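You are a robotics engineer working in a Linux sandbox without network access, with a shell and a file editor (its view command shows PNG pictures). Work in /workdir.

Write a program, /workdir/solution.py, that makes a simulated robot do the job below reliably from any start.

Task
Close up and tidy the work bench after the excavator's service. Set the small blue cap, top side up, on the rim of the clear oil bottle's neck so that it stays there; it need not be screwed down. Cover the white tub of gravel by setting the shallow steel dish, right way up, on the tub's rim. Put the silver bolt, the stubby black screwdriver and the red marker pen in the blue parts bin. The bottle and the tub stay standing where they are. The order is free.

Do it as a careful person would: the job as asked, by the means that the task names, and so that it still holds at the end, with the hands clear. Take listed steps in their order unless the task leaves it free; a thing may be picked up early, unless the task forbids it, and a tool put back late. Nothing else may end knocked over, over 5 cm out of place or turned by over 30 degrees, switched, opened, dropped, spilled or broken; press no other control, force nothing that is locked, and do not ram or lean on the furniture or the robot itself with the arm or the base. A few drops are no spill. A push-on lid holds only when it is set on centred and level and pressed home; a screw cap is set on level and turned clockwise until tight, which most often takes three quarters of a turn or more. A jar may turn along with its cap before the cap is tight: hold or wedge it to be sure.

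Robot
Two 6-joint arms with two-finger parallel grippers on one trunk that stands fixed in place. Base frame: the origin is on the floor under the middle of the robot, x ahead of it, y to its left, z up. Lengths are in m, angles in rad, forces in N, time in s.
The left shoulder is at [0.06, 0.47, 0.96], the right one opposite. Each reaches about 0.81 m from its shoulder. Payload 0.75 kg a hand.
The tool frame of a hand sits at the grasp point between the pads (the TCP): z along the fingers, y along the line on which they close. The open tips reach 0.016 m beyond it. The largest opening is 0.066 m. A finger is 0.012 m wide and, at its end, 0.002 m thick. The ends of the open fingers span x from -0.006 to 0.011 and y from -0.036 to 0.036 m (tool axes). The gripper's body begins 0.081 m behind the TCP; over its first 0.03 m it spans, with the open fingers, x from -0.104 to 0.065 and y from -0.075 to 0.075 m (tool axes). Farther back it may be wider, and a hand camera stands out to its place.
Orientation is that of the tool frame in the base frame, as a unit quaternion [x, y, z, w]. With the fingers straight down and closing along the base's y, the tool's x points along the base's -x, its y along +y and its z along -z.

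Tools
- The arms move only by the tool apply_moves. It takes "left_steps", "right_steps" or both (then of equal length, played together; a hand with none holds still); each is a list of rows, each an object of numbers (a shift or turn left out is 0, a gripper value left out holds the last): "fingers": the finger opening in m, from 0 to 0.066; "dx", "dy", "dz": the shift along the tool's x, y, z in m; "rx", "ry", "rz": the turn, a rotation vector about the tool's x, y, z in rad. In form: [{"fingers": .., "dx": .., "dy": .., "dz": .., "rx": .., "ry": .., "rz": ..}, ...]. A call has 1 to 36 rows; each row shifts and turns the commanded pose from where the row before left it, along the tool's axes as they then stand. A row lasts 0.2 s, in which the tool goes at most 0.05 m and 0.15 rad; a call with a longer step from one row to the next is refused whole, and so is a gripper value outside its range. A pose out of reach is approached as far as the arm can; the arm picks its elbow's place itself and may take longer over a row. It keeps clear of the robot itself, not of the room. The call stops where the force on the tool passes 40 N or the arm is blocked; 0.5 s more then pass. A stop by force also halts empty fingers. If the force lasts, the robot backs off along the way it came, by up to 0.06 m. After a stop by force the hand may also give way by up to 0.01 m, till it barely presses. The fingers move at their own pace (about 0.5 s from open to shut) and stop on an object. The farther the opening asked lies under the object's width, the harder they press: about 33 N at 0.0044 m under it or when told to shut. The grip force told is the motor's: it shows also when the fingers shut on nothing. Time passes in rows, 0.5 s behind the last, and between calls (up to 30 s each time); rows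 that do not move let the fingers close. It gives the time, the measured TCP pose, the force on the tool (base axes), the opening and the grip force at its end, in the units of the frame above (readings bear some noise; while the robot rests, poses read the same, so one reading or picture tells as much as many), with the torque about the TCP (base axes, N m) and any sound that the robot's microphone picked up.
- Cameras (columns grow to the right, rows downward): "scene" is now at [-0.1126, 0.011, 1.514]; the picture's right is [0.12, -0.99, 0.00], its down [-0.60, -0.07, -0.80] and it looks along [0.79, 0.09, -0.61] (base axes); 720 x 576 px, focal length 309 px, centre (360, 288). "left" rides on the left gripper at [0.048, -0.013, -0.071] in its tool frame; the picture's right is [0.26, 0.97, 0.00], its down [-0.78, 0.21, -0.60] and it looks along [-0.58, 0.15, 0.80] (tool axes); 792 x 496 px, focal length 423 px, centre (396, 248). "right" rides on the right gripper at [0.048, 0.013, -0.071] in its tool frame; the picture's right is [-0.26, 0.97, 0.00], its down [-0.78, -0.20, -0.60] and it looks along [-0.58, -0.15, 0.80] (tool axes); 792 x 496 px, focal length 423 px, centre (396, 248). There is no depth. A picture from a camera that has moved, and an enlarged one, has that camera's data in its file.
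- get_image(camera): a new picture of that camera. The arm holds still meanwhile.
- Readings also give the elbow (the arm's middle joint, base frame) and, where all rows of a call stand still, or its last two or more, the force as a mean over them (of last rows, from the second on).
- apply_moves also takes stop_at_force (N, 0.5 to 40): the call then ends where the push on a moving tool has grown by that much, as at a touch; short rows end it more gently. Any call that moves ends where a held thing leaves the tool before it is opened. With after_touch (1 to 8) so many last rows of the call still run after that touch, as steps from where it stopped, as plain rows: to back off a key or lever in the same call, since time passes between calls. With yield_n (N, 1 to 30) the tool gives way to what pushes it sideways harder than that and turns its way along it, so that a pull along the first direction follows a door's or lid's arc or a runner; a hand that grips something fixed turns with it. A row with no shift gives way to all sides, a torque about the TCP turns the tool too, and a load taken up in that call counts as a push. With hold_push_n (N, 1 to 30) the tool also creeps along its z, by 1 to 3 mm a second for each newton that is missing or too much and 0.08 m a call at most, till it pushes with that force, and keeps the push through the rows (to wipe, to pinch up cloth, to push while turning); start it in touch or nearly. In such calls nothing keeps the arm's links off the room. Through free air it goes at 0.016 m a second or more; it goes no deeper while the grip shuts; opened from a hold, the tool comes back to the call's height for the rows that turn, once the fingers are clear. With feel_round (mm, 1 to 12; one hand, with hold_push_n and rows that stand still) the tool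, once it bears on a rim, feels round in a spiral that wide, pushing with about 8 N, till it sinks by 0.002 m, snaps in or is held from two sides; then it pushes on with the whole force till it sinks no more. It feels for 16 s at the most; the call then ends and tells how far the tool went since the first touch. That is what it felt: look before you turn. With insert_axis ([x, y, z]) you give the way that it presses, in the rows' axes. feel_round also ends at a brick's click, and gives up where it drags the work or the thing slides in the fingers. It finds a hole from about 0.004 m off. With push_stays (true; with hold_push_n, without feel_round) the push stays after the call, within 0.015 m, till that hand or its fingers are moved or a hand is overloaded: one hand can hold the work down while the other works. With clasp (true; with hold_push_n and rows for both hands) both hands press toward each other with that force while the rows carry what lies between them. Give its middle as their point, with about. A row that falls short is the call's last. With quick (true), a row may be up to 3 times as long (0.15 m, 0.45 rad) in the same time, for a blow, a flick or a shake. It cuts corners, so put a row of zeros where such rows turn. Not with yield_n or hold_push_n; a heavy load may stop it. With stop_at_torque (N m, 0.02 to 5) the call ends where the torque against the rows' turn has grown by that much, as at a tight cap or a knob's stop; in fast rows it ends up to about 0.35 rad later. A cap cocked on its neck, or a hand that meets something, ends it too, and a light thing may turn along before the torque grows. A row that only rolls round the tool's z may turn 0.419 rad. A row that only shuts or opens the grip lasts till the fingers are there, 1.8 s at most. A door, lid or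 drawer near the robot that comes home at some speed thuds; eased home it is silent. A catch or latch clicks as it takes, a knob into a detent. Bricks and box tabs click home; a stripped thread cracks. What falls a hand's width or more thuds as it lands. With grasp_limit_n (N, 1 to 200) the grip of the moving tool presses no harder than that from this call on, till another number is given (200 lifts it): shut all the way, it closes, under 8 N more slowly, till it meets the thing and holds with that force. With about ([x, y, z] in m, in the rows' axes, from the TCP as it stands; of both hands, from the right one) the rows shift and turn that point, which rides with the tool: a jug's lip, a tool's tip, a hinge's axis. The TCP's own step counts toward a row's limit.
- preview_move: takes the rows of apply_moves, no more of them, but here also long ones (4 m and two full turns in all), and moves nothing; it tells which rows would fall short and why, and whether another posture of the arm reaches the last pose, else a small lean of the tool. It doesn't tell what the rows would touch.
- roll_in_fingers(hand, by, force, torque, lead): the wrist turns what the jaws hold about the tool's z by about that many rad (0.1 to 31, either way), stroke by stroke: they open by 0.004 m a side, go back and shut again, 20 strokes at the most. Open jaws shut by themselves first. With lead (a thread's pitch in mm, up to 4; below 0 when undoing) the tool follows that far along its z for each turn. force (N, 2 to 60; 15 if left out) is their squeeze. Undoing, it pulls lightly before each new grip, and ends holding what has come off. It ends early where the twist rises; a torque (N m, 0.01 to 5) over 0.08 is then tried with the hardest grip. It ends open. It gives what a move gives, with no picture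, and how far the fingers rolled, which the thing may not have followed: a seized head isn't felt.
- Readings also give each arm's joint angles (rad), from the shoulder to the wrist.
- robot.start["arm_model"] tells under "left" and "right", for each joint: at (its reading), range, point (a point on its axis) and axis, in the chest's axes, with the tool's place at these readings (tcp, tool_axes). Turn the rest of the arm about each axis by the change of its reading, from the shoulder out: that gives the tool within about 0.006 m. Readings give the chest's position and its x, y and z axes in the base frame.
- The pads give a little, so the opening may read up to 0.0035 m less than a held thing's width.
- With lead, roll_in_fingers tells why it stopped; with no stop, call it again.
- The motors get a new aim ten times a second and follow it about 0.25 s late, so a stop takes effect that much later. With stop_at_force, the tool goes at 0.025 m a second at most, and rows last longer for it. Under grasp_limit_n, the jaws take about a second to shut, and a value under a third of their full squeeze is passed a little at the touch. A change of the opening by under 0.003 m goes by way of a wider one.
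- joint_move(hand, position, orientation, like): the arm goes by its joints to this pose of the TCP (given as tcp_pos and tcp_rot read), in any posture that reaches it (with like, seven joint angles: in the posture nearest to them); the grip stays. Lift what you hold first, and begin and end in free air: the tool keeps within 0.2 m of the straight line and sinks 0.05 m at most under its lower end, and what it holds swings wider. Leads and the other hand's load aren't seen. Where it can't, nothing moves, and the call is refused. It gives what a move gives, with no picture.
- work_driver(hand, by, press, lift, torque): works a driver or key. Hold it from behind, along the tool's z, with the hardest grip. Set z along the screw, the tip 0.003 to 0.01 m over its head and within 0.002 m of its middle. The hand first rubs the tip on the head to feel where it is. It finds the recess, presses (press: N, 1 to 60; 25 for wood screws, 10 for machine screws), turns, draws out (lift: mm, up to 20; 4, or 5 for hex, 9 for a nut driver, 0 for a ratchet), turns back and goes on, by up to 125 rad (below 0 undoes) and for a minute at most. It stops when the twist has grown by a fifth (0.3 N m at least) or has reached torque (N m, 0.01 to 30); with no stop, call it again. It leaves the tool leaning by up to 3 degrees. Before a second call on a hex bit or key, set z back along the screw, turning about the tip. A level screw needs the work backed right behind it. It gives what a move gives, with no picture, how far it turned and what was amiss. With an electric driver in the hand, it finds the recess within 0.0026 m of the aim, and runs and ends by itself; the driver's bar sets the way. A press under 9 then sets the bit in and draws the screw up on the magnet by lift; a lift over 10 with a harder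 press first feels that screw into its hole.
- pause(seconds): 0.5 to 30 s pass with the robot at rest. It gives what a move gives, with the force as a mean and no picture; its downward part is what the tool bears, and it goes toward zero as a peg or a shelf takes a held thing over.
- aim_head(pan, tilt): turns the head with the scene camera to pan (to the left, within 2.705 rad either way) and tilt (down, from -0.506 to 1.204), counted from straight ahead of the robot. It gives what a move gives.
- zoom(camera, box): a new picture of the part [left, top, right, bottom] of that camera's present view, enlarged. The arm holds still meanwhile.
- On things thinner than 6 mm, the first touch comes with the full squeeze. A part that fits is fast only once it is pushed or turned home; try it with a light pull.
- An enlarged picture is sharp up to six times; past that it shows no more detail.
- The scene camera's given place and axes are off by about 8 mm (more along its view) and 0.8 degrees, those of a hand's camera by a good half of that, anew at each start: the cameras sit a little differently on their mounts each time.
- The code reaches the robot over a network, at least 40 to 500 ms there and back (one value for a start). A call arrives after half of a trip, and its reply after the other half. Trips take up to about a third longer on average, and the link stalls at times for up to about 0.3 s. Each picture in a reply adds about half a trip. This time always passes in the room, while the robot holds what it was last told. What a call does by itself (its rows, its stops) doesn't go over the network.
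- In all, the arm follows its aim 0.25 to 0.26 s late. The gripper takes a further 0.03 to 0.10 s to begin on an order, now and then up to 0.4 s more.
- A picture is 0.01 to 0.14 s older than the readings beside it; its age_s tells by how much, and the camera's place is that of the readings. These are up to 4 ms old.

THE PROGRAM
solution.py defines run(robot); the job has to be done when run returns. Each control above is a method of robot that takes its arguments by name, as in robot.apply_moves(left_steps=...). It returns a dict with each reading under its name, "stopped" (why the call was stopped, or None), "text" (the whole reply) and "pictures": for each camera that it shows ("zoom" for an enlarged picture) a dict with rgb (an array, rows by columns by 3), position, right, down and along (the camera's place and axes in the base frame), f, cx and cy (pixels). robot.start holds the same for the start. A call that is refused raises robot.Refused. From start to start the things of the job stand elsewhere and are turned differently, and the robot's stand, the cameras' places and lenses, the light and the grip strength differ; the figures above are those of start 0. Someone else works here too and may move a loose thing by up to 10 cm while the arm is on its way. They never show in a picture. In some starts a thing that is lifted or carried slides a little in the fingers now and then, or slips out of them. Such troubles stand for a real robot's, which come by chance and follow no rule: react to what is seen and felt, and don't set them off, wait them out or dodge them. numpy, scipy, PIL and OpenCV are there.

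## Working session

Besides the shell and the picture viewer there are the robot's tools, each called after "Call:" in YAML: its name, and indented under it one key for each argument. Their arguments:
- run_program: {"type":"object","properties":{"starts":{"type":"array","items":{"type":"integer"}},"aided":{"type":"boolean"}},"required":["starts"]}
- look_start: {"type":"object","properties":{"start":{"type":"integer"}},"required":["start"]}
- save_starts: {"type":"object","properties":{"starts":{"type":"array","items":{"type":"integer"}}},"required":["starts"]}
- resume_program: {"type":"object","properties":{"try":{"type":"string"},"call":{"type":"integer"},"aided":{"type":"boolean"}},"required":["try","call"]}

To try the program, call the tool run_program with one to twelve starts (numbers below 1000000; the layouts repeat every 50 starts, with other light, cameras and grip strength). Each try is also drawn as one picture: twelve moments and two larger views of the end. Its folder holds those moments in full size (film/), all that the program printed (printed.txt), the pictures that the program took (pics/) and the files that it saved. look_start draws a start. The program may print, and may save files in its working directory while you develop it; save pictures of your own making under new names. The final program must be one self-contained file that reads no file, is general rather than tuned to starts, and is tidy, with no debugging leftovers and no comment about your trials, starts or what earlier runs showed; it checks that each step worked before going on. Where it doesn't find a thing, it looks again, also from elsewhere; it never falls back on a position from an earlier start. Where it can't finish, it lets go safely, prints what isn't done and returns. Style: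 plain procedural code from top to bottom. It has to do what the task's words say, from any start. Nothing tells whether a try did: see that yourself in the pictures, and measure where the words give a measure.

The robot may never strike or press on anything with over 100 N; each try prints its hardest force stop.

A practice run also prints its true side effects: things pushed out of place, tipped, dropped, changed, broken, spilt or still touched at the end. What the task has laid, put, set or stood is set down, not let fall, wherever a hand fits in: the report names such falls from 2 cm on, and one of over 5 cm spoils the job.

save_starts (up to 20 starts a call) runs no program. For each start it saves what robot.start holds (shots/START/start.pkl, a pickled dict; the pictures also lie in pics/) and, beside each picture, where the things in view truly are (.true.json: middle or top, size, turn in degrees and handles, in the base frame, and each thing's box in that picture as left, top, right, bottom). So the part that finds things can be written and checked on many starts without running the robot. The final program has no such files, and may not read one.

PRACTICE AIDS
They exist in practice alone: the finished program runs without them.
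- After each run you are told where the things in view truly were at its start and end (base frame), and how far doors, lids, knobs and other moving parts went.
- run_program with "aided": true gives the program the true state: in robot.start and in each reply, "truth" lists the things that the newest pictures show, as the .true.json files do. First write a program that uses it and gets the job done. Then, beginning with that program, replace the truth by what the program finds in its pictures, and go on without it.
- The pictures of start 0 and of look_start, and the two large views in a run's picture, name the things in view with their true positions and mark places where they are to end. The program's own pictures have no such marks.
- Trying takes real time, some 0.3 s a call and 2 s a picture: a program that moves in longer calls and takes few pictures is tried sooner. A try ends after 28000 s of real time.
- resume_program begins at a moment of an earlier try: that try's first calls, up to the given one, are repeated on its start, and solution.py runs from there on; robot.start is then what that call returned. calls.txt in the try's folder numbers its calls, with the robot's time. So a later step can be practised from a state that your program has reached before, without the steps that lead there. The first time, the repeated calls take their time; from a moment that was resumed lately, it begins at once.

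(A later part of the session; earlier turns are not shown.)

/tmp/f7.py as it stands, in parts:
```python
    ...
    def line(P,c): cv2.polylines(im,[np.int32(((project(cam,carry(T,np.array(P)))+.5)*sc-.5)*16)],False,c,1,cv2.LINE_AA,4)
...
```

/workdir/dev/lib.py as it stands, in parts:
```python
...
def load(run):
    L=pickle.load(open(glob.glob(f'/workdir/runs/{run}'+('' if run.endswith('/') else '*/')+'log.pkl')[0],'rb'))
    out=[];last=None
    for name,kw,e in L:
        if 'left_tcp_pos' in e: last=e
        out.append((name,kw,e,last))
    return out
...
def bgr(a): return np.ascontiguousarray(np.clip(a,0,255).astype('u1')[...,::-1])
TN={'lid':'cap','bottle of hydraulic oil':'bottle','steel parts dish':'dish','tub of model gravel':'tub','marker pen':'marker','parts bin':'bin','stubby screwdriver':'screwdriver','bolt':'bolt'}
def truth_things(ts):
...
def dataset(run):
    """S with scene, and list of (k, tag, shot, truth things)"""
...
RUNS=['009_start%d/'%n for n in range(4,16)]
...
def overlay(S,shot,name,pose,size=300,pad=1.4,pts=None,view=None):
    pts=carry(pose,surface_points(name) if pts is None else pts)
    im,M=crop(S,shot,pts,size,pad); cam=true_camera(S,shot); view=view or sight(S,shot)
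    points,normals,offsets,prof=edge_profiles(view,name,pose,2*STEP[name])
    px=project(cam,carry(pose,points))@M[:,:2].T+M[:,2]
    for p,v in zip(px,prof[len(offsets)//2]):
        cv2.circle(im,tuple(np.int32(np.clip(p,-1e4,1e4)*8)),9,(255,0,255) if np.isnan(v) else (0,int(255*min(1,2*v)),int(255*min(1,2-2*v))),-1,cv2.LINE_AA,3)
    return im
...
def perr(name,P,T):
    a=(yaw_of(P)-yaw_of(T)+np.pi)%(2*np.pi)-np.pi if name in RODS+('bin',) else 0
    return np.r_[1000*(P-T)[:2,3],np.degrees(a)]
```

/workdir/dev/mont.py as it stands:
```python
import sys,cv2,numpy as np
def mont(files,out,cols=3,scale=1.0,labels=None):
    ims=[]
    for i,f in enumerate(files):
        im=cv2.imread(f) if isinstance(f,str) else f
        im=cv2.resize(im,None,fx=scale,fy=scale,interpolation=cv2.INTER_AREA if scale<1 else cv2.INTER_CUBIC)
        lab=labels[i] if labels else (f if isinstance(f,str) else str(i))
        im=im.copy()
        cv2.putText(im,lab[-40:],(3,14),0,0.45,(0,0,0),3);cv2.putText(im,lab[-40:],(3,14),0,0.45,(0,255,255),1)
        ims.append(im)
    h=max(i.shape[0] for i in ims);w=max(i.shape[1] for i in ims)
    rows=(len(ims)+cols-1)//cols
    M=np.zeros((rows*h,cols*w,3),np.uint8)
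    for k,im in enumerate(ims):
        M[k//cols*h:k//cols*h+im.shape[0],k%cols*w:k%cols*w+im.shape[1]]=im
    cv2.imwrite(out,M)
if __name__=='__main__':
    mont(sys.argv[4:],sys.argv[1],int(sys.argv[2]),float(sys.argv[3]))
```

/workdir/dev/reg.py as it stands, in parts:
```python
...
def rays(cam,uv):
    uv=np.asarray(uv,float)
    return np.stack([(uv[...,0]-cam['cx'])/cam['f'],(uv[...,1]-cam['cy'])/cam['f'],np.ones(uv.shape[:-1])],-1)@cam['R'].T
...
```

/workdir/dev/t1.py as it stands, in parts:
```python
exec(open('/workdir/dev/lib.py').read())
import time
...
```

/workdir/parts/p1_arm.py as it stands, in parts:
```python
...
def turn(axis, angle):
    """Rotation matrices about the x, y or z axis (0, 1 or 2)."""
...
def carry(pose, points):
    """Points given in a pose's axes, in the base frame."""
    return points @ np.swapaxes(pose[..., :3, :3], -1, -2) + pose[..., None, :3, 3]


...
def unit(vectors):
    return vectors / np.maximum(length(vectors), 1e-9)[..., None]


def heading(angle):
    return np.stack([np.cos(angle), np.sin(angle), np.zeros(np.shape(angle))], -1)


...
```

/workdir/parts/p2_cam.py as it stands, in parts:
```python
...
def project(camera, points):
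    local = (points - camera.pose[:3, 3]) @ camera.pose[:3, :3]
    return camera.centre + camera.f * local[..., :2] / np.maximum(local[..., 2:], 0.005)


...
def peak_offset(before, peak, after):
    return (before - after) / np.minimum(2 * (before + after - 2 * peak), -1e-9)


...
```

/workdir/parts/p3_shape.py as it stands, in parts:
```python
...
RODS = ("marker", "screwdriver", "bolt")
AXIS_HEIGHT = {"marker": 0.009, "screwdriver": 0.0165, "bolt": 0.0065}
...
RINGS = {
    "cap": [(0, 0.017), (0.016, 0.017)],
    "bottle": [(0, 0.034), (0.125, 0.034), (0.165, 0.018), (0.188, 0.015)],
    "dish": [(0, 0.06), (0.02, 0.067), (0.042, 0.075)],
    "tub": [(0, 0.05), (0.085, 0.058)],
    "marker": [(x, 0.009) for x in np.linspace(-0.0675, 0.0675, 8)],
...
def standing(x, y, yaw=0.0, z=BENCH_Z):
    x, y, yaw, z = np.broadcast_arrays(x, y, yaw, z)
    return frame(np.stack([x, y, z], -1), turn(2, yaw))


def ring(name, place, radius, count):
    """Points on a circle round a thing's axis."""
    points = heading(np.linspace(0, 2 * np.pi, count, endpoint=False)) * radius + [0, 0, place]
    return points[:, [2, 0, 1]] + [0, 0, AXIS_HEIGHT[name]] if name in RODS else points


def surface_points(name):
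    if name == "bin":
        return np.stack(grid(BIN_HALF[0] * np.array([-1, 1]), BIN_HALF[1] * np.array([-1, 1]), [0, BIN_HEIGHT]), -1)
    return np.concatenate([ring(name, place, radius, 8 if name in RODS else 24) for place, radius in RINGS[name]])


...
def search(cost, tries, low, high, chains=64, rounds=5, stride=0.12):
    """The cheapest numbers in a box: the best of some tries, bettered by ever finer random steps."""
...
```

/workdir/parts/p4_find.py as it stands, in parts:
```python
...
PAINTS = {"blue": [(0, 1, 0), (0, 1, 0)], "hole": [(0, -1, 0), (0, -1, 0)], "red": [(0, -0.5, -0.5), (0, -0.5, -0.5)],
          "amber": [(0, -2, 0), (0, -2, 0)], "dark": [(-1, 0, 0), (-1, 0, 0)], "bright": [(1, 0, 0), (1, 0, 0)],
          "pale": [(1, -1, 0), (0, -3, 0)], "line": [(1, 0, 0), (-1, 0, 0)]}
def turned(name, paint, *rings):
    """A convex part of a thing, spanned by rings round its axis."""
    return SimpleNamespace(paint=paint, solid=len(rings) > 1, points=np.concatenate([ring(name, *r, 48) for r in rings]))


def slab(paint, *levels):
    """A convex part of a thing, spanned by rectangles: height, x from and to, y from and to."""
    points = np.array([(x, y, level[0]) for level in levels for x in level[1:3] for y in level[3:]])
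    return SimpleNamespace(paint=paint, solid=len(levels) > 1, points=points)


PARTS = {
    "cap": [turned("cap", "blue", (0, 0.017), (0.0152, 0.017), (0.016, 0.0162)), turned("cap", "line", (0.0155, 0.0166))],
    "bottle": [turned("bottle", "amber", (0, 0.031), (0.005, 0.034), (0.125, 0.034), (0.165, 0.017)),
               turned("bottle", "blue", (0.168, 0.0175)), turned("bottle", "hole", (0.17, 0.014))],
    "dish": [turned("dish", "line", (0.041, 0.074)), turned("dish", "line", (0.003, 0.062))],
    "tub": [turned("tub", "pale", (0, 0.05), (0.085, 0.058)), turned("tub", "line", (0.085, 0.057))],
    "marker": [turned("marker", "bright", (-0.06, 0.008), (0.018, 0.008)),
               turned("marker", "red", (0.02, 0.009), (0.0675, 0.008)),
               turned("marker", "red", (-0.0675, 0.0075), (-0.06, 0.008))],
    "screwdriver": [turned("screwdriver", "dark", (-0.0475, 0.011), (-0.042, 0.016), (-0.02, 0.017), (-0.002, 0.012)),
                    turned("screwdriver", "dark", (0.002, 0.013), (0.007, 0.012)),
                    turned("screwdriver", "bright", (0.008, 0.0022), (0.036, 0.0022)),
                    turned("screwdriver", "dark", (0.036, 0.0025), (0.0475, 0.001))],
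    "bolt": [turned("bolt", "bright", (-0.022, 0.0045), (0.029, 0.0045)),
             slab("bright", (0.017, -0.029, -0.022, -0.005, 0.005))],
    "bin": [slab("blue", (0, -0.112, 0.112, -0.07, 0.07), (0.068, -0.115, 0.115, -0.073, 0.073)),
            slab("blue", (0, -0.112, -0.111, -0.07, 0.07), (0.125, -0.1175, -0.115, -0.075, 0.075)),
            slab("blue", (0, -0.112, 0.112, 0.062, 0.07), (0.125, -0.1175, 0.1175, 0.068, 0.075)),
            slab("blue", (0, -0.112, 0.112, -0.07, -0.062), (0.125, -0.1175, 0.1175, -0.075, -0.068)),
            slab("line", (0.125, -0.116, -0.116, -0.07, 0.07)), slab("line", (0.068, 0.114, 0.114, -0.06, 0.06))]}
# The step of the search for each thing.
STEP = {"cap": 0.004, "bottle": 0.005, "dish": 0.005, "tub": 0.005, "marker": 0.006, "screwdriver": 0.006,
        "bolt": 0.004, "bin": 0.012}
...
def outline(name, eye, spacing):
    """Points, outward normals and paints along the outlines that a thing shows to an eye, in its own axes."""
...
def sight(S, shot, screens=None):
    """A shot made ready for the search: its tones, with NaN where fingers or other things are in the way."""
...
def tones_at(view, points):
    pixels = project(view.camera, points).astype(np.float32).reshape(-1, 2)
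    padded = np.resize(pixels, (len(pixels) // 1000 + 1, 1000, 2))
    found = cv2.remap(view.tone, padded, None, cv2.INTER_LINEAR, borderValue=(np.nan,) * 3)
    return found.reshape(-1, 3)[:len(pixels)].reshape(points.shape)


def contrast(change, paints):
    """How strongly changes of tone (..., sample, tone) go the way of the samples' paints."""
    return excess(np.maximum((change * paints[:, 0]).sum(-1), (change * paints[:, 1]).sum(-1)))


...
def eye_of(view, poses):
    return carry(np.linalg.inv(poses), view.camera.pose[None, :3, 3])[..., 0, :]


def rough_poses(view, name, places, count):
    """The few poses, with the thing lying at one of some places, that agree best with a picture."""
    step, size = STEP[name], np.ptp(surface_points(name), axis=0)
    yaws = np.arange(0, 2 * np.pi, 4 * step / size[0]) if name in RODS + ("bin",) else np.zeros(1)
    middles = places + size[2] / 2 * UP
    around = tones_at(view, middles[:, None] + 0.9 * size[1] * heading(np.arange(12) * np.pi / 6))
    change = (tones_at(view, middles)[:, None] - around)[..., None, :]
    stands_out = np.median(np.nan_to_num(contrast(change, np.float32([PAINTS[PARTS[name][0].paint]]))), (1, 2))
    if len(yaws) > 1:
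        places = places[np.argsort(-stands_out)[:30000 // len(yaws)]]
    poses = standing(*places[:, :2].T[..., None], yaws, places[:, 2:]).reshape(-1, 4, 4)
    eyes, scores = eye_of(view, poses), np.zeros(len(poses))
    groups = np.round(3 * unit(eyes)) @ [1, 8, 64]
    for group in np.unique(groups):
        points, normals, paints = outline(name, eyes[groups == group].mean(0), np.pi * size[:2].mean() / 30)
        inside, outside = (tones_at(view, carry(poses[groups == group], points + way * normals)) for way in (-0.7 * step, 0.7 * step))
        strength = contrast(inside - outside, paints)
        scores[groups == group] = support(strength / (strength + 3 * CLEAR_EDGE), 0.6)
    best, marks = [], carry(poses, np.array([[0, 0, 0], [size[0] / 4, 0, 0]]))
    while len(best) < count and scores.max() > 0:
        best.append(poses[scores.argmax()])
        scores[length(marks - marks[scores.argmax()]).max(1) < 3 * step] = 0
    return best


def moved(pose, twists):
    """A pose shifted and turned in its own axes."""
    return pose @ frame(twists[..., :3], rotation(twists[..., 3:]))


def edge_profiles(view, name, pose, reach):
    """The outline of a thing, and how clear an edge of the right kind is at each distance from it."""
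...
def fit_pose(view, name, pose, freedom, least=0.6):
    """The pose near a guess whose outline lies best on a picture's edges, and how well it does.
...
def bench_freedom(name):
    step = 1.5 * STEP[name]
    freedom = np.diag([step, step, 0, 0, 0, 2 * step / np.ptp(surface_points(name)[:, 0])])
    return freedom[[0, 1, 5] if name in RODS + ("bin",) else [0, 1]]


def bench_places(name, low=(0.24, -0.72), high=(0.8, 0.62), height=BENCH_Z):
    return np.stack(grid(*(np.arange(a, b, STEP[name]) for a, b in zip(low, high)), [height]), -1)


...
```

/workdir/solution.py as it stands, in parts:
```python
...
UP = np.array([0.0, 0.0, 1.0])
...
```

View /workdir/view/m.png

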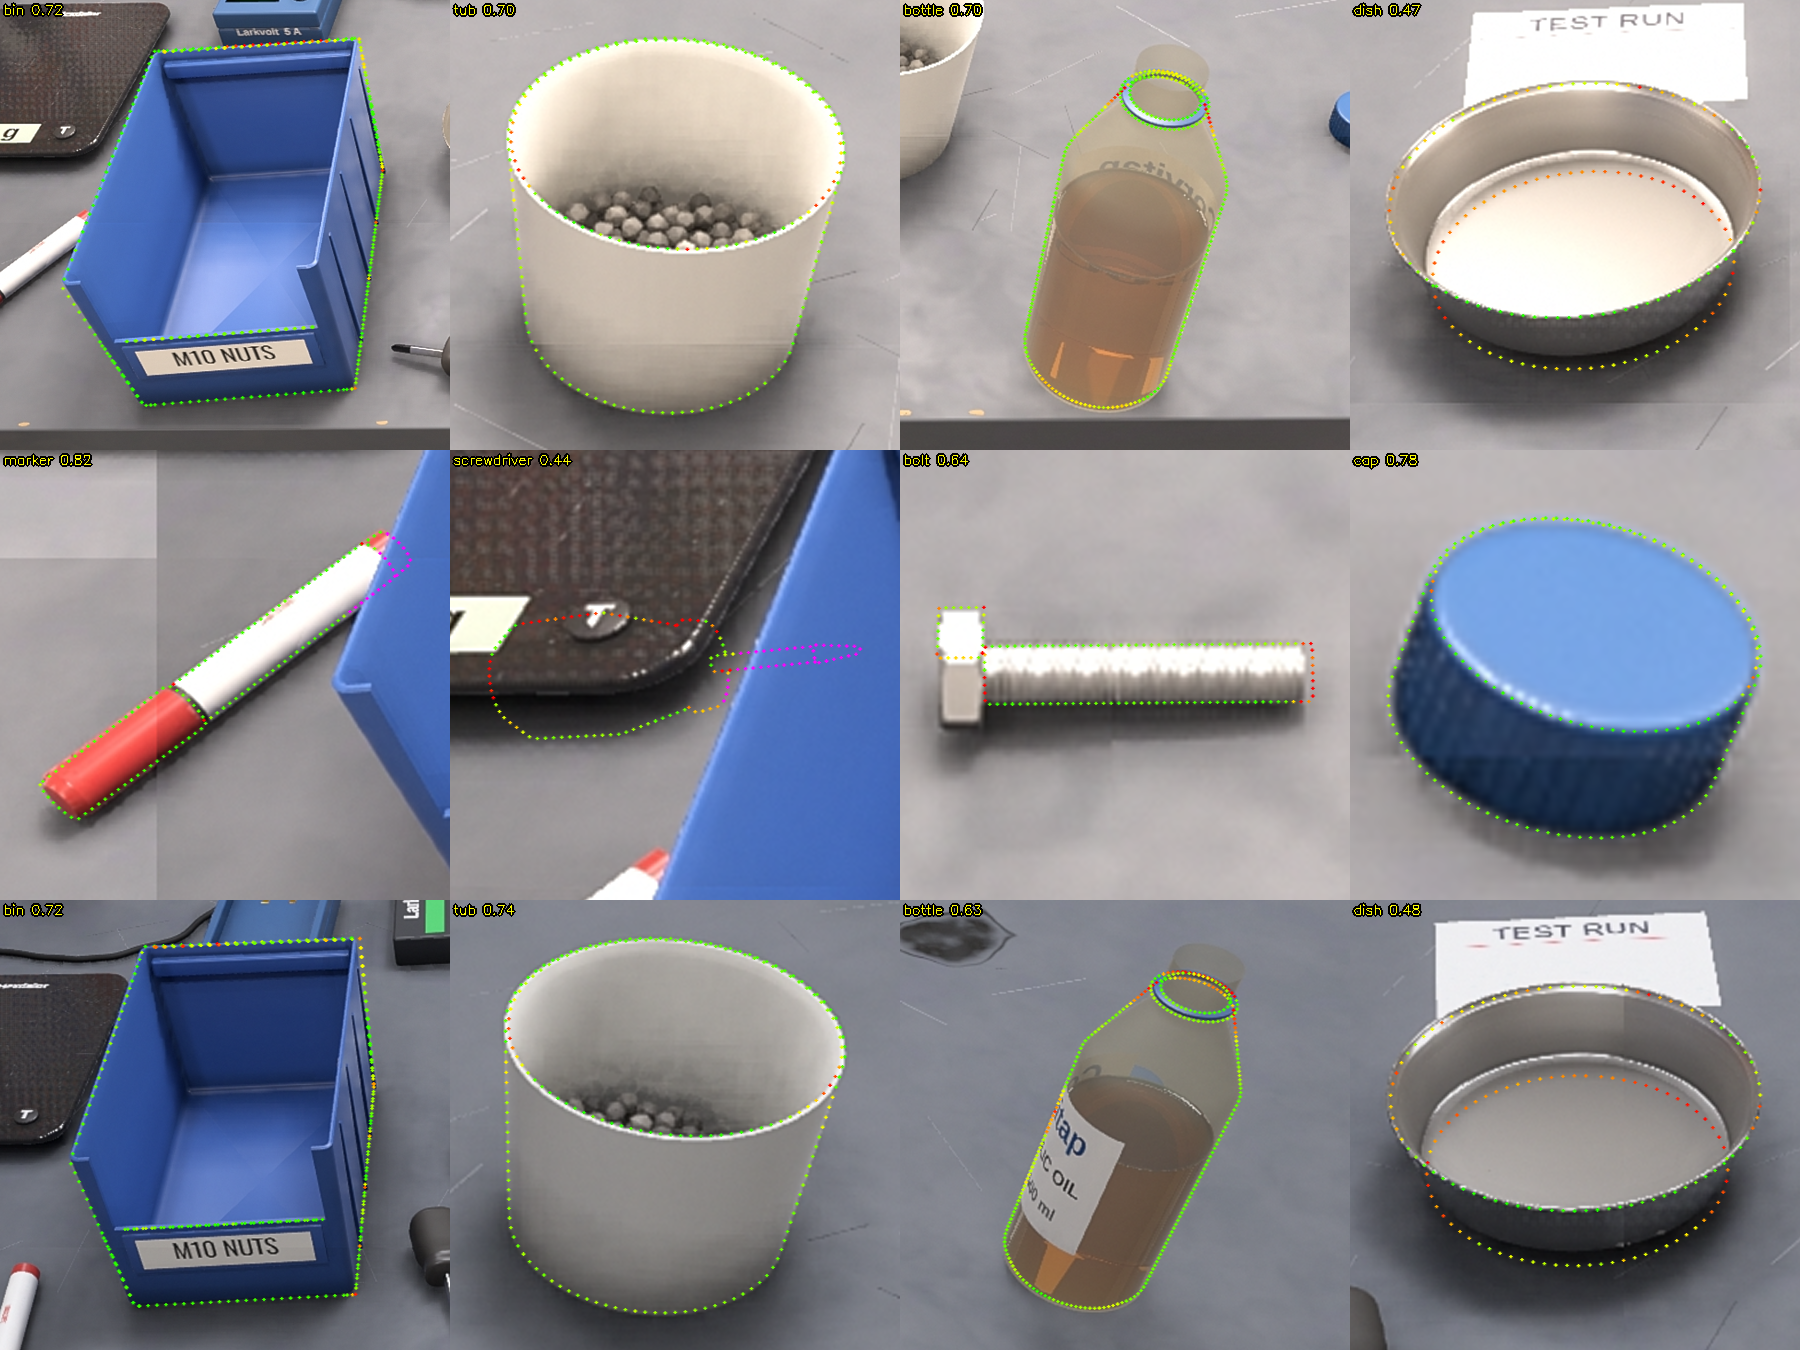

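```bash
cd /workdir; cat > dev/shapefit.py <<'E'
exec(open('/workdir/dev/lib.py').read())
from scipy.sparse import lil_matrix
name=sys.argv[1]
T_=lambda paint,*r: turned(name,paint,*r)
SH={
'cap':([17,15.2,16.2,15.5,16.6],lambda v:[T_('blue',(0,v[0]),(v[1],v[0]),(0.016,v[2])),T_('line',(v[3],v[4]))]),
'bottle':([31,34,125,165,17,168,17.5,170,14,166.5],lambda v:[T_('amber',(0,v[0]),(0.004,v[1]),(v[2],v[1]),(v[3],v[4])),T_('blue',(v[5],v[6]),(v[9],v[6])),T_('hole',(v[7],v[8]))]),
'dish':([41,74,13,63],lambda v:[T_('line',(v[0],v[1])),T_('line',(v[2],v[3]))]),
'tub':([50,85,58,57],lambda v:[T_('pale',(0,v[0]),(v[1],v[2])),T_('line',(v[1],v[3]))]),
'marker':([-60,8,18,20,9,8,7.5,-67.5],lambda v:[T_('bright',(v[0],v[1]),(v[2],v[1])),T_('red',(v[3],v[4]),(0.0675,v[5])),T_('red',(v[7],v[6]),(v[0],v[1]))]),
'screwdriver':([9,-42,16,-20,17,-3,12,2,13,7,2.2,35,2.5,47.5],lambda v:[T_('dark',(-0.0475,v[0]),(v[1],v[2]),(v[3],v[4]),(v[5],v[6])),T_('dark',(v[7],v[8]),(v[9],v[8])),T_('bright',(v[9],v[10]),(v[11],v[10])),T_('dark',(v[11],v[12]),(v[13],0.001))]),
'bolt':([-22,4.5,28,17,4.8,4.5],lambda v:[T_('bright',(v[0],v[1]),(v[2],v[5])),slab('bright',(v[3],-0.029,v[0],-v[4],v[4]))]),
'bin':([112,70,68,115,125,117.5,75,117.5,112],lambda v:[slab('blue',(0,-v[0],v[8],-v[1],v[1]),(v[2],-v[0],v[3],-v[1],v[1])),slab('blue',(0,-v[0],-0.11,-v[1],v[1]),(v[4],-v[5],-0.114,-v[6],v[6])),
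   slab('blue',(0,-v[0],v[8],0.062,v[1]),(v[4],-v[5],v[7],0.066,v[6])),slab('blue',(0,-v[0],v[8],-v[1],-0.062),(v[4],-v[5],v[7],-v[6],-0.066))]),
}
v0,make=SH[name]; v0=np.array(v0,float)/1000; v=v0.copy()
views=[]
for ri,r in enumerate(RUNS):
    S,D=dataset(r); T0=None
    for k,tag,shot,T in D:
        if name in T and (tag=='scene' or tag.endswith(name)):
            T0=T[name] if T0 is None else T0
            if np.abs(T0-T[name]).max()>0.002: continue
            vw=sight(S,shot)
            px=project(vw.camera,carry(T[name],surface_points(name))); lo=np.maximum(px.min(0)-80,0).astype(int); hi=np.maximum(px.max(0)+80,lo+5).astype(int)
            vw.tone=vw.tone[lo[1]:hi[1],lo[0]:hi[0]].copy(); vw.camera.centre=vw.camera.centre-lo
            if vw.tone.size: views.append(SimpleNamespace(run=ri,view=vw,pose=T[name],tag=tag))
def sides(part,eye):
    look=unit(-eye); across=unit(np.cross(look,[0.6,0.8,0] if abs(look[2])>0.5 else UP)); rays=part.points-eye
    flat=rays@np.c_[across,np.cross(look,across)]/np.maximum(rays@look,0.005)[:,None]
    o=cv2.convexHull(flat.astype('f4'),returnPoints=False)[:,0]; o=np.r_[o,o[0]]
    return unit(np.cross(rays[o[1:]],rays[o[:-1]]))
for it in range(3):
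    PARTS[name]=make(v); good=[]
    for w in views:
        w.pose,w.score=fit_pose(w.view,name,w.pose,bench_freedom(name)*(1.3 if it==0 else 0.5))
        if w.score<0.4: continue
        pts,nr,off,prof=edge_profiles(w.view,name,w.pose,2*STEP[name]); eye=eye_of(w.view,w.pose)
        pid=np.array([np.abs(((pts-eye)@sides(p,eye).T).max(1))+1.0*(1-(np.abs(outline(name,eye,np.pi*np.ptp(surface_points(name),axis=0)[:2].mean()/100)[2]-np.float32(PAINTS[p.paint])).sum((1,2))<1e-6)) for p in PARTS[name]]).argmin(0)
        P=np.nan_to_num(prof)*np.exp(-(off/(0.004 if it==0 else 0.0025))**2/2)[:,None]; j=np.clip(P.argmax(0),1,len(off)-2); a=np.arange(len(pts)); ok=P[j,a]>0.35
        Q=np.nan_to_num(prof)
        for _ in range(3): j=np.clip(j+np.argmax([Q[j-1,a],Q[j,a],Q[j+1,a]],0)-1,1,len(off)-2)
        o=off[j]+np.clip(peak_offset(Q[j-1,a],Q[j,a],Q[j+1,a]),-.5,.5)*(off[1]-off[0])
        w.E=carry(w.pose,pts+o[:,None]*nr)[ok]; w.pid=pid[ok]; good.append(w)
    runs=sorted({w.run for w in good}); base={r:[w for w in good if w.run==r][0].pose for r in runs}; fr=bench_freedom(name); nf=len(fr)
    def res(x):
        parts=make(x[:len(v)]); out=[]
        for w in good:
            i=runs.index(w.run); pose=moved(base[w.run],x[len(v)+nf*i:len(v)+nf*i+nf]@fr*100); eye=eye_of(w.view,pose); E=carry(np.linalg.inv(pose),w.E); d=np.zeros(len(E))
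            for k,p in enumerate(parts): d[w.pid==k]=((E[w.pid==k]-eye)@sides(p,eye).T).max(1) if (w.pid==k).any() else 0
            out.append(d/0.0005)
        return np.concatenate(out+[(x[:len(v)]-v0)/0.003])
    x0=np.r_[v,np.zeros(nf*len(runs))]; n=len(res(x0)); sp=lil_matrix((n,len(x0))); sp[:,:len(v)]=1; c=0
    for w in good: i=runs.index(w.run); sp[c:c+len(w.E),len(v)+nf*i:len(v)+nf*i+nf]=1; c+=len(w.E)
    sol=least_squares(res,x0,loss='soft_l1',jac_sparsity=sp,x_scale=0.001,diff_step=None,max_nfev=12); v=sol.x[:len(v)]
    print(name,it,len(good),'/',len(views),'score',np.mean([w.score for w in good]).round(3),'med|res| mm',(np.median(np.abs(sol.fun))*0.5).round(2),(v*1000).round(1),flush=True)
E
(for n in cap dish marker bolt; do python3 dev/shapefit.py $n; done > /tmp/a.txt 2>&1 &) ; for n in bottle tub screwdriver bin; do python3 dev/shapefit.py $n; done; sleep 20; cat /tmp/a.txt
```

```text
bottle 0 24 / 24 score 0.64 med|res| mm 0.24 [ 28.6  33.7 130.6 164.3  15.3 172.1  16.9 172.1  13.6 170.6]
bottle 1 24 / 24 score 0.767 med|res| mm 0.23 [ 28.7  33.7 130.4 164.3  15.5 172.1  16.9 172.   13.6 170.6]
bottle 2 24 / 24 score 0.767 med|res| mm 0.23 [ 28.7  33.7 130.4 164.3  15.5 172.1  16.9 172.   13.6 170.6]
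tub 0 24 / 24 score 0.712 med|res| mm 0.25 [50.1 85.7 57.9 57.6]
tub 1 24 / 24 score 0.759 med|res| mm 0.23 [50.1 85.6 57.9 57.7]
tub 2 24 / 24 score 0.758 med|res| mm 0.22 [50.1 85.6 57.9 57.7]
screwdriver 0 33 / 34 score 0.598 med|res| mm 0.54 [  9.1 -42.   17.2 -21.6  17.2   0.2  11.9   1.8  13.3   3.2   2.3  32.5   2.8  62.4]
screwdriver 1 34 / 34 score 0.642 med|res| mm 0.49 [  6.6 -41.3  17.2 -22.3  17.3   4.1  11.7  -0.8  13.1   3.1   2.2  33.3   2.8  73.8]
screwdriver 2 34 / 34 score 0.627 med|res| mm 0.49 [  5.1 -40.9  17.2 -21.3  17.2   4.3  11.6   0.   13.3   3.1   2.1  33.4   2.7  88.8]
bin 0 24 / 24 score 0.773 med|res| mm 0.5 [112.   71.1  64.8 119.6 124.3 114.   73.9 117.4 114.6]
bin 1 24 / 24 score 0.814 med|res| mm 0.53 [112.1  71.1  65.5 118.6 124.2 114.   73.9 117.5 114.6]
bin 2 24 / 24 score 0.815 med|res| mm 0.52 [112.3  71.1  65.4 118.5 124.3 113.9  73.9 117.2 114.3]
cap 0 33 / 36 score 0.743 med|res| mm 0.17 [16.7 15.5 16.1 15.1 16.2]
cap 1 33 / 36 score 0.81 med|res| mm 0.16 [16.7 15.5 16.1 15.1 16.2]
cap 2 33 / 36 score 0.811 med|res| mm 0.16 [16.7 15.5 16.1 15.1 16.2]
dish 0 37 / 38 score 0.582 med|res| mm 0.5 [41.  74.7 12.3 63.7]
dish 1 36 / 38 score 0.652 med|res| mm 0.39 [41.2 74.9 12.  63.9]
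dish 2 37 / 38 score 0.659 med|res| mm 0.38 [41.3 74.9 12.  63.9]
marker 0 35 / 35 score 0.792 med|res| mm 0.18 [-58.5   8.4  19.2  21.8   9.1   8.6   8.3 -66.4]
marker 1 35 / 35 score 0.836 med|res| mm 0.18 [-58.6   8.4  19.3  21.7   9.1   8.5   8.3 -66.4]
marker 2 35 / 35 score 0.837 med|res| mm 0.17 [-58.6   8.4  19.3  21.7   9.1   8.5   8.3 -66.4]
bolt 0 55 / 56 score 0.616 med|res| mm 0.36 [-23.    4.3  26.2  16.8   5.1   3.5]
bolt 1 55 / 56 score 0.724 med|res| mm 0.34 [-23.    4.3  26.1  16.7   5.    3.5]
bolt 2 55 / 56 score 0.725 med|res| mm 0.34 [-23.    4.3  26.1  16.8   5.    3.5]
```

```bash
cd /workdir; python3 - <<'E'
import re
s=open('parts/p4_find.py').read()
a=s.index('PARTS = {'); b=s.index('# The step of the search')
s=s[:a]+'''PARTS = {
    "cap": [turned("cap", "blue", (0, 0.0167), (0.0155, 0.0167), (0.016, 0.0161)), turned("cap", "line", (0.0151, 0.0162))],
    "bottle": [turned("bottle", "amber", (0, 0.0287), (0.004, 0.0337), (0.1304, 0.0337), (0.1643, 0.0155)),
               turned("bottle", "blue", (0.1706, 0.0169), (0.1721, 0.0169)), turned("bottle", "hole", (0.172, 0.0136))],
    "dish": [turned("dish", "line", (0.0413, 0.0749)), turned("dish", "line", (0.012, 0.0639))],
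    "tub": [turned("tub", "pale", (0, 0.0501), (0.0856, 0.0579)), turned("tub", "line", (0.0856, 0.0577))],
    "marker": [turned("marker", "bright", (-0.0586, 0.0084), (0.0193, 0.0084)),
               turned("marker", "red", (0.0217, 0.0091), (0.0675, 0.0085)),
               turned("marker", "red", (-0.0664, 0.0083), (-0.0586, 0.0084))],
    "screwdriver": [turned("screwdriver", "dark", (-0.0475, 0.009), (-0.042, 0.0172), (-0.0216, 0.0172), (-0.003, 0.012)),
                    turned("screwdriver", "dark", (0.0, 0.0133), (0.0032, 0.0133)),
                    turned("screwdriver", "bright", (0.004, 0.0022), (0.033, 0.0022)),
                    turned("screwdriver", "dark", (0.033, 0.0028), (0.042, 0.0026), (0.0475, 0.001))],
    "bolt": [turned("bolt", "bright", (-0.023, 0.0043), (0.0261, 0.0035)),
             slab("bright", (0.0168, -0.029, -0.023, -0.005, 0.005))],
    "bin": [slab("blue", (0, -0.112, 0.114, -0.071, 0.071), (0.0655, -0.112, 0.118, -0.071, 0.071)),
            slab("blue", (0, -0.112, -0.11, -0.071, 0.071), (0.124, -0.114, -0.112, -0.074, 0.074)),
            slab("blue", (0, -0.112, 0.114, 0.062, 0.071), (0.124, -0.114, 0.117, 0.066, 0.074)),
            slab("blue", (0, -0.112, 0.114, -0.071, -0.062), (0.124, -0.114, 0.117, -0.074, -0.066)),
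            slab("line", (0.124, -0.113, -0.113, -0.07, 0.07)), slab("line", (0.0655, 0.116, 0.116, -0.06, 0.06))]}
'''+s[b:]
open('parts/p4_find.py','w').write(s)
E
cat > dev/v3.py <<'E'
exec(open('/workdir/dev/lib.py').read())
ims=[];lab=[]
for name in ('screwdriver','bolt'):
  n=0
  for r in RUNS:
    S,D=dataset(r)
    for k,tag,shot,T in D:
        if name in T and (tag=='scene' or tag=='wide '+name) and n<6:
            vw=sight(S,shot); P,sc=fit_pose(vw,name,T[name],bench_freedom(name)*1.3); eye=eye_of(vw,P)-[0,0,AXIS_HEIGHT[name]]
            if abs(unit(eye)[0])>0.35: continue
            side=unit(np.cross(eye,[1,0,0])); s=0.00013 if name=='screwdriver' else 0.00009; X,Y=np.meshgrid(np.arange(-450,450)*s,np.arange(-170,170)*s)
            pts=X[...,None]*[1,0,0]+Y[...,None]*side+[0,0,AXIS_HEIGHT[name]]
            im=cv2.remap(bgr(shot.rgb),project(vw.camera,carry(P,pts)).astype('f4'),None,cv2.INTER_CUBIC)
            for x in np.arange(-0.05,0.051,0.01): cv2.line(im,(int(450+x/s),0),(int(450+x/s),340),(0,0,255) if abs(x)<1e-6 else (0,200,0),1)
            for y in np.arange(-0.02,0.021,0.005): cv2.line(im,(0,int(170+y/s)),(900,int(170+y/s)),(0,200,0),1)
            ims.append(im); lab.append(f'{r} {tag} {sc:.2f}'); n+=1
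mont(ims,'view/m.png',3,0.66,lab)
E
python3 dev/v3.py
```

```text
(no output)
```

View /workdir/view/m.png

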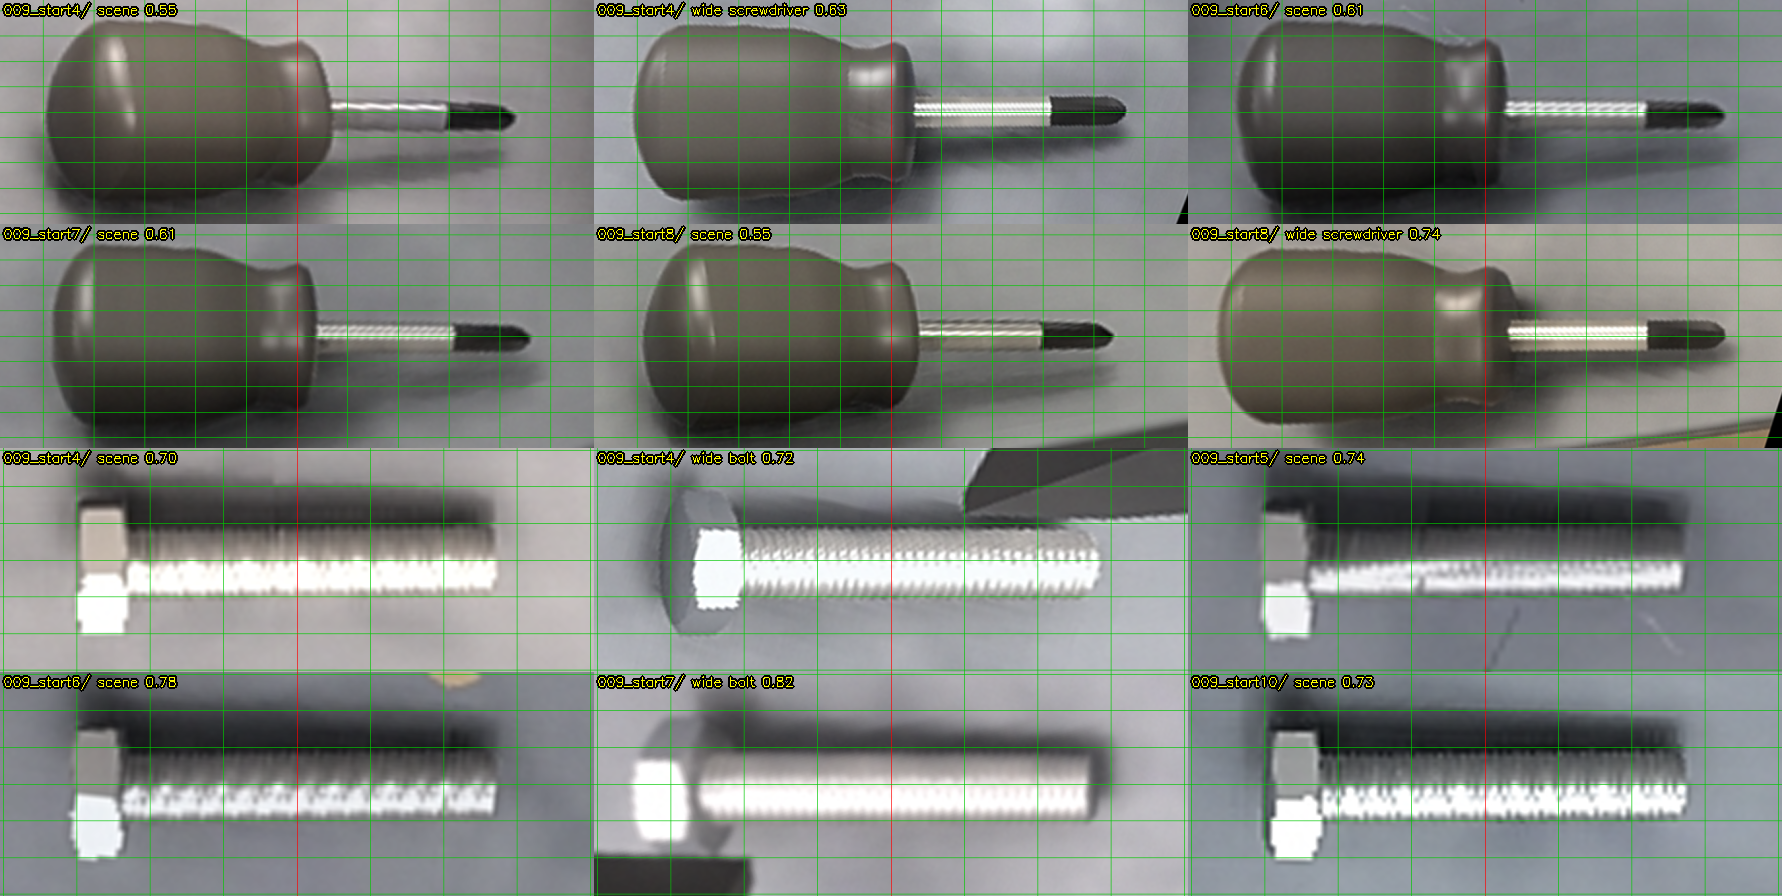

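```bash
cd /workdir; python3 - <<'E'
s=open('parts/p3_shape.py').read()
s=s.replace('''def ring(name, place, radius, count):
    """Points on a circle round a thing's axis."""
    points = heading(np.linspace(0, 2 * np.pi, count, endpoint=False)) * radius + [0, 0, place]
    return points[:, [2, 0, 1]] + [0, 0, AXIS_HEIGHT[name]] if name in RODS else points
''','''def ring(name, count, place, radius, squareness=0.0, lift=0.0):
    """Points on a circle round a thing's axis."""
    angles = np.linspace(0, 2 * np.pi, count, endpoint=False)
    points = heading(angles) * radius * (1 + squareness * np.sin(2 * angles[:, None]) ** 2) + [0, 0, place]
    return points[:, [2, 0, 1]] + [0, 0, AXIS_HEIGHT[name] + lift] if name in RODS else points
''')
s=s.replace("ring(name, place, radius, 8 if name in RODS else 24) for place, radius in RINGS[name]","ring(name, 8 if name in RODS else 24, *size) for size in RINGS[name]")
open('parts/p3_shape.py','w').write(s)
s=open('parts/p4_find.py').read()
s=s.replace("ring(name, *r, 48) for r in rings","ring(name, 48, *r) for r in rings")
s=s.replace('"dark": [(-1, 0, 0), (-1, 0, 0)]','"dark": [(-1, 0, 0), (0, -3, 0)]')
a=s.index('    "screwdriver": [turned'); b=s.index('    "bin": [slab')
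s=s[:a]+'''    "screwdriver": [turned("screwdriver", "dark", (-0.0485, 0.004), (-0.046, 0.0125, 0.12), (-0.04, 0.0168, 0.12),
                           (-0.021, 0.0168, 0.12), (-0.005, 0.0122, 0.1)),
                    turned("screwdriver", "dark", (-0.004, 0.0122, 0.1), (0.001, 0.0132, 0.1), (0.0035, 0.011)),
                    turned("screwdriver", "bright", (0.004, 0.0018, 0, 0.0006), (0.033, 0.0018, 0, 0.0006)),
                    turned("screwdriver", "dark", (0.033, 0.0028), (0.043, 0.0027), (0.048, 0.001))],
    "bolt": [turned("bolt", "bright", (-0.023, 0.0038, 0, 0.0025), (0.0265, 0.0038, 0, -0.0005)),
             slab("bright", (0.0168, -0.029, -0.023, -0.005, 0.005))],
'''+s[b:]
open('parts/p4_find.py','w').write(s)
s=open('dev/shapefit.py').read()
a=s.index("'screwdriver':("); b=s.index("'bin':(")
s=s[:a]+'''\
'screwdriver':([-48.5,-46,12.5,-40,16.8,-21,16.8,12.2,13.2,3.5,1.8,0.6,12],lambda v:[T_('dark',(v[0],0.004),(v[1],v[2],v[12]*10),(v[3],v[4],v[12]*10),(v[5],v[6],v[12]*10),(-0.005,v[7],0.1)),T_('dark',(-0.004,v[7],0.1),(0.001,v[8],0.1),(v[9],0.011)),T_('bright',(0.004,v[10],0,v[11]),(0.033,v[10],0,v[11])),T_('dark',(0.033,0.0028),(0.043,0.0027),(0.048,0.001))]),
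'bolt':([-23,3.8,26.5,16.8,5,3.8,2.5,-0.5],lambda v:[T_('bright',(v[0],v[1],0,v[6]),(v[2],v[5],0,v[7])),slab('bright',(v[3],-0.029,v[0],-v[4],v[4]))]),
'''+s[b:]
open('dev/shapefit.py','w').write(s)
E
(python3 dev/shapefit.py bolt > /tmp/a.txt 2>&1 &) ; python3 dev/shapefit.py screwdriver; sleep 15; cat /tmp/a.txt
```

```text
screwdriver 0 34 / 34 score 0.736 med|res| mm 0.42 [-48.5 -43.5  15.  -39.3  17.2 -18.8  16.5  12.   13.3   2.9   2.1  -2.6   6.5]
screwdriver 1 34 / 34 score 0.756 med|res| mm 0.41 [-48.1 -43.4  15.1 -39.4  17.2 -18.6  16.5  11.9  13.3   2.8   2.1  -3.4   5.9]
screwdriver 2 34 / 34 score 0.753 med|res| mm 0.42 [-47.9 -43.2  15.1 -39.4  17.2 -18.4  16.5  12.   13.3   3.    2.2  -4.2   5.7]
bolt 0 55 / 56 score 0.715 med|res| mm 0.33 [-22.8   4.2  26.1  16.9   5.    3.5   1.3   0.2]
bolt 1 55 / 56 score 0.734 med|res| mm 0.31 [-22.8   4.2  26.1  16.9   5.    3.5   1.4   0.1]
bolt 2 55 / 56 score 0.734 med|res| mm 0.31 [-22.8   4.3  26.1  16.9   5.    3.5   1.4   0.1]
```

```bash
cd /workdir; python3 - <<'E'
s=open('parts/p4_find.py').read()
a=s.index('    "screwdriver": [turned'); b=s.index('    "bin": [slab')
s=s[:a]+'''    "screwdriver": [turned("screwdriver", "dark", (-0.0482, 0.004), (-0.0435, 0.015, 0.07), (-0.0394, 0.0172, 0.07),
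                           (-0.019, 0.0165, 0.07), (-0.005, 0.012, 0.1)),
                    turned("screwdriver", "dark", (-0.004, 0.012, 0.1), (0.001, 0.0133, 0.1), (0.003, 0.011)),
                    turned("screwdriver", "bright", (0.004, 0.002), (0.033, 0.002)),
                    turned("screwdriver", "dark", (0.033, 0.0028), (0.043, 0.0027), (0.048, 0.001))],
    "bolt": [turned("bolt", "bright", (-0.0228, 0.0042, 0, 0.0014), (0.0261, 0.0035)),
             slab("bright", (0.0169, -0.029, -0.0228, -0.005, 0.005))],
'''+s[b:]
a=s.index('    middles = places'); b=s.index('    eyes, scores =')
s=s[:a]+'''    middle = PARTS[name][0].points.mean(0)
    if len(yaws) > 1:
        around = tones_at(view, places[:, None] + middle[2] * UP + 0.9 * size[1] * heading(np.arange(12) * np.pi / 6))
        change = (tones_at(view, places + middle[2] * UP)[:, None] - around)[..., None, :]
        stands_out = np.median(np.nan_to_num(contrast(change, np.float32([PAINTS[PARTS[name][0].paint]]))), (1, 2))
        places = places[np.argsort(-stands_out)[:40000 // len(yaws)]]
    poses = standing(*places[:, :2].T[..., None], yaws, places[:, 2:]).reshape(-1, 4, 4) @ standing(-middle[0], 0, 0, 0)
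'''+s[b:]
open('parts/p4_find.py','w').write(s)
E
cat > dev/t2.py <<'E'
exec(open('/workdir/dev/lib.py').read())
import time
BIG=('bin','tub','bottle','dish')
part=int(sys.argv[1]); pat=sys.argv[2]; names=sys.argv[3].split(',') if len(sys.argv)>3 else BIG+('marker','screwdriver','bolt','cap')
rows=[]
for r in RUNS[part::2]:
    S,D=dataset(r); k,tag,shot,T=[d for d in D if d[1]=='scene'][0]; v=sight(S,shot)
    # gauge from big things
    F={n:fit_pose(v,n,T[n],bench_freedom(n)*1.3)[0] for n in BIG if n in T}
    A=np.array([T[n][:2,3] for n in F]); B=np.array([F[n][:2,3] for n in F]); M=cv2.estimateAffinePartial2D(A,B,method=cv2.RANSAC,ransacReprojThreshold=1)[0]
    G=standing(*(B.mean(0)-turn(2,np.arctan2(M[1,0],M[0,0]))[:2,:2]@A.mean(0)),np.arctan2(M[1,0],M[0,0]),0)
    for k,tag,shot,T in D:
        if not re.search(pat,tag): continue
        T={n:G@P for n,P in T.items()}; open_view=sight(S,shot); masked=sight(S,shot,{n:T[n] for n in BIG if n in T})
        for name in names:
            if tag not in('scene','cal') and not tag.endswith(name): continue
            view=open_view if name in BIG else masked; t=time.time()
            places=bench_places(name); places=places[np.isfinite(tones_at(view,places+PARTS[name][0].points.mean(0)*UP)[:,0])]
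            fits=[fit_pose(view,name,p,bench_freedom(name)) for p in rough_poses(view,name,places,6)] if len(places) else []
            if name not in T: continue
            err=[perr(name,P,T[name]) for P,s in fits]; ok=[np.hypot(*e[:2])<8 and abs(e[2])<12 for e in err]; near=[np.hypot(*e[:2])<25 for e in err]
            tr=max([(s,i) for i,((P,s),o) in enumerate(zip(fits,ok)) if o],default=(0,-1)); fa=max([(s,i) for i,((P,s),o) in enumerate(zip(fits,near)) if not o],default=(0,-1)); fl=max([(s,i) for i,((P,s),o,o2) in enumerate(zip(fits,near,ok)) if o and not o2],default=(0,-1))
            P0,s0=fit_pose(view,name,T[name],bench_freedom(name)*0.5); vis=np.isfinite(edge_profiles(view,name,T[name],STEP[name])[3]).any(0).mean()
            rows.append(dict(run=r,k=k,tag=tag,name=name,true=tr[0],rank=tr[1],err=err[tr[1]] if tr[1]>=0 else None,false=fa[0],fpose=fits[fa[1]][0] if fa[1]>=0 else None,flip=fl[0],local=s0,vis=vis,T=T[name],P0=P0,time=time.time()-t))
pickle.dump(rows,open(f'/tmp/t2_{part}.pkl','wb'))
E
cat > dev/t2s.py <<'E'
import pickle,numpy as np,sys
np.set_printoptions(suppress=True,linewidth=200,precision=2)
R=pickle.load(open('/tmp/t2_0.pkl','rb'))+pickle.load(open('/tmp/t2_1.pkl','rb'))
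for name in dict.fromkeys(r['name'] for r in R):
  for kind in ('scene','wide','near','cal'):
    Q=[r for r in R if r['name']==name and r['tag'].startswith(kind)]
    if not Q: continue
    V=[r for r in Q if r['vis']>0.6]; E=np.array([r['err'] for r in V if r['err'] is not None]).reshape(-1,3)
    print(f"{name:11s} {kind:5s} n {len(V)}/{len(Q)} true low",np.sort([r['true'] for r in V])[:4],'local',np.sort([r['local'] for r in V])[:2],'false hi',np.sort([r['false'] for r in Q])[-3:],'flip-true %.2f'%max([r['flip']-r['true'] for r in V],default=0),'rank',max([r['rank'] for r in V],default=0),'err',np.abs(E).max(0,initial=0).round(1),'%.1fs'%np.mean([r['time'] for r in Q]))
E
cat > dev/t2.sh <<'E'
cd /workdir; export OMP_NUM_THREADS=1 OPENBLAS_NUM_THREADS=1
python3 dev/t2.py 0 "$@" & python3 dev/t2.py 1 "$@"; wait; python3 dev/t2s.py
E
time bash dev/t2.sh 'scene|wide|near'
```

```text
bin         scene n 12/12 true low [0.71 0.71 0.73 0.73] local [0.7  0.71] false hi [0.53 0.56 0.57] flip-true -0.02 rank 1 err [1.1 1.3 0.9] 2.3s
bin         wide  n 12/12 true low [0.   0.66 0.69 0.71] local [0.69 0.69] false hi [0.57 0.58 0.64] flip-true 0.00 rank 2 err [3.8 2.6 1.1] 2.1s
tub         scene n 12/12 true low [0.72 0.73 0.74 0.74] local [0.73 0.73] false hi [0.39 0.4  0.4 ] flip-true -0.72 rank 0 err [0.3 0.7 0. ] 1.1s
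tub         wide  n 12/12 true low [0.68 0.69 0.74 0.75] local [0.68 0.69] false hi [0.42 0.43 0.49] flip-true -0.68 rank 0 err [1.4 0.9 0. ] 0.6s
bottle      scene n 12/12 true low [0.67 0.68 0.74 0.74] local [0.68 0.71] false hi [0.32 0.32 0.32] flip-true -0.43 rank 0 err [0.5 0.7 0. ] 1.5s
bottle      wide  n 12/12 true low [0.74 0.74 0.74 0.75] local [0.75 0.75] false hi [0.32 0.35 0.42] flip-true -0.52 rank 0 err [0.7 0.9 0. ] 0.8s
dish        scene n 12/12 true low [0.6  0.63 0.67 0.67] local [0.64 0.66] false hi [0.37 0.39 0.41] flip-true -0.30 rank 1 err [1.3 0.8 0. ] 0.9s
dish        wide  n 13/13 true low [0.   0.63 0.63 0.65] local [0.63 0.63] false hi [0.41 0.41 0.48] flip-true 0.29 rank 0 err [1.4 0.8 0. ] 0.5s
dish        near  n 9/13 true low [0.58 0.59 0.59 0.62] local [0.59 0.6 ] false hi [0.38 0.46 0.47] flip-true -0.36 rank 4 err [1.4 1.1 0. ] 0.5s
marker      scene n 12/12 true low [0.8  0.83 0.83 0.83] local [0.81 0.83] false hi [0.61 0.65 0.77] flip-true -0.23 rank 0 err [4.7 2.2 0.8] 1.2s
marker      wide  n 12/12 true low [0.81 0.83 0.83 0.84] local [0.81 0.83] false hi [0.71 0.71 0.81] flip-true -0.24 rank 0 err [4.1 3.1 0.5] 1.1s
marker      near  n 9/12 true low [0.82 0.83 0.83 0.83] local [0.81 0.83] false hi [0.65 0.7  0.78] flip-true -0.17 rank 0 err [4.4 2.6 0.6] 1.1s
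screwdriver scene n 12/12 true low [0. 0. 0. 0.] local [0.65 0.66] false hi [0.47 0.49 0.51] flip-true 0.00 rank 3 err [3.2 1.3 1.7] 1.2s
screwdriver wide  n 12/12 true low [0.   0.62 0.63 0.71] local [0.64 0.64] false hi [0.48 0.49 0.56] flip-true 0.56 rank 3 err [3.5 1.4 1.6] 1.0s
screwdriver near  n 11/11 true low [0.6  0.67 0.79 0.79] local [0.61 0.66] false hi [0.47 0.5  0.53] flip-true -0.31 rank 0 err [5.  1.8 1.7] 0.9s
bolt        scene n 12/12 true low [0.   0.   0.   0.69] local [0.63 0.69] false hi [0.69 0.69 0.71] flip-true 0.00 rank 3 err [2.8 2.5 3. ] 1.0s
bolt        wide  n 20/22 true low [0.   0.59 0.62 0.65] local [0.59 0.63] false hi [0.54 0.55 0.61] flip-true 0.51 rank 2 err [2.7 2.2 2.3] 0.9s
bolt        near  n 21/22 true low [0.57 0.6  0.62 0.64] local [0.57 0.61] false hi [0.5  0.5  0.59] flip-true -0.00 rank 1 err [2.8 2.4 2.5] 0.9s
cap         scene n 9/12 true low [0.78 0.79 0.8  0.8 ] local [0.78 0.79] false hi [0.41 0.43 0.46] flip-true -0.50 rank 0 err [1.5 0.9 0. ] 1.2s
cap         wide  n 12/12 true low [0.78 0.79 0.81 0.82] local [0.78 0.8 ] false hi [0.27 0.27 0.31] flip-true -0.78 rank 0 err [0.9 0.8 0. ] 0.6s
cap         near  n 12/12 true low [0.75 0.77 0.78 0.79] local [0.75 0.77] false hi [0.25 0.25 0.25] flip-true -0.63 rank 0 err [0.9 0.8 0. ] 0.6s
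real	2m46.227s
user	4m55.436s
sys	0m23.025s
```

```bash
cd /workdir; cat > dev/t2v.py <<'E'
exec(open('/workdir/dev/lib.py').read())
R=pickle.load(open('/tmp/t2_0.pkl','rb'))+pickle.load(open('/tmp/t2_1.pkl','rb'))
sel=eval(sys.argv[1]); ims=[];lab=[]; cache={}
for r,key in sorted(sel[:int(sys.argv[2])],key=lambda a:a[0]['run']):
    if r['run'] not in cache: cache={r['run']:dataset(r['run'])}
    S,D=cache[r['run']]; shot=[d for d in D if d[0]==r['k']][0][2]
    ims.append(overlay(S,shot,r['name'],r[key],300,1.8)); lab.append(f"{r['run'][9:-1]} {r['tag'][:5]} {r['name'][:5]} {r['false'] if key=='fpose' else r['local']:.2f} {r[key][0,3]:.2f},{r[key][1,3]:.2f}")
mont(ims,'view/m.png',6,1,lab)
E
python3 dev/t2v.py "[(r,'fpose') for r in sorted(R,key=lambda r:-r['false']) if r['name']=='marker'][:6]+[(r,'fpose') for r in sorted(R,key=lambda r:-r['false']) if r['name']=='bolt'][:6]+[(r,'P0') for r in R if r['true']==0 and r['vis']>0.6]" 24
```

```text
(no output)
```

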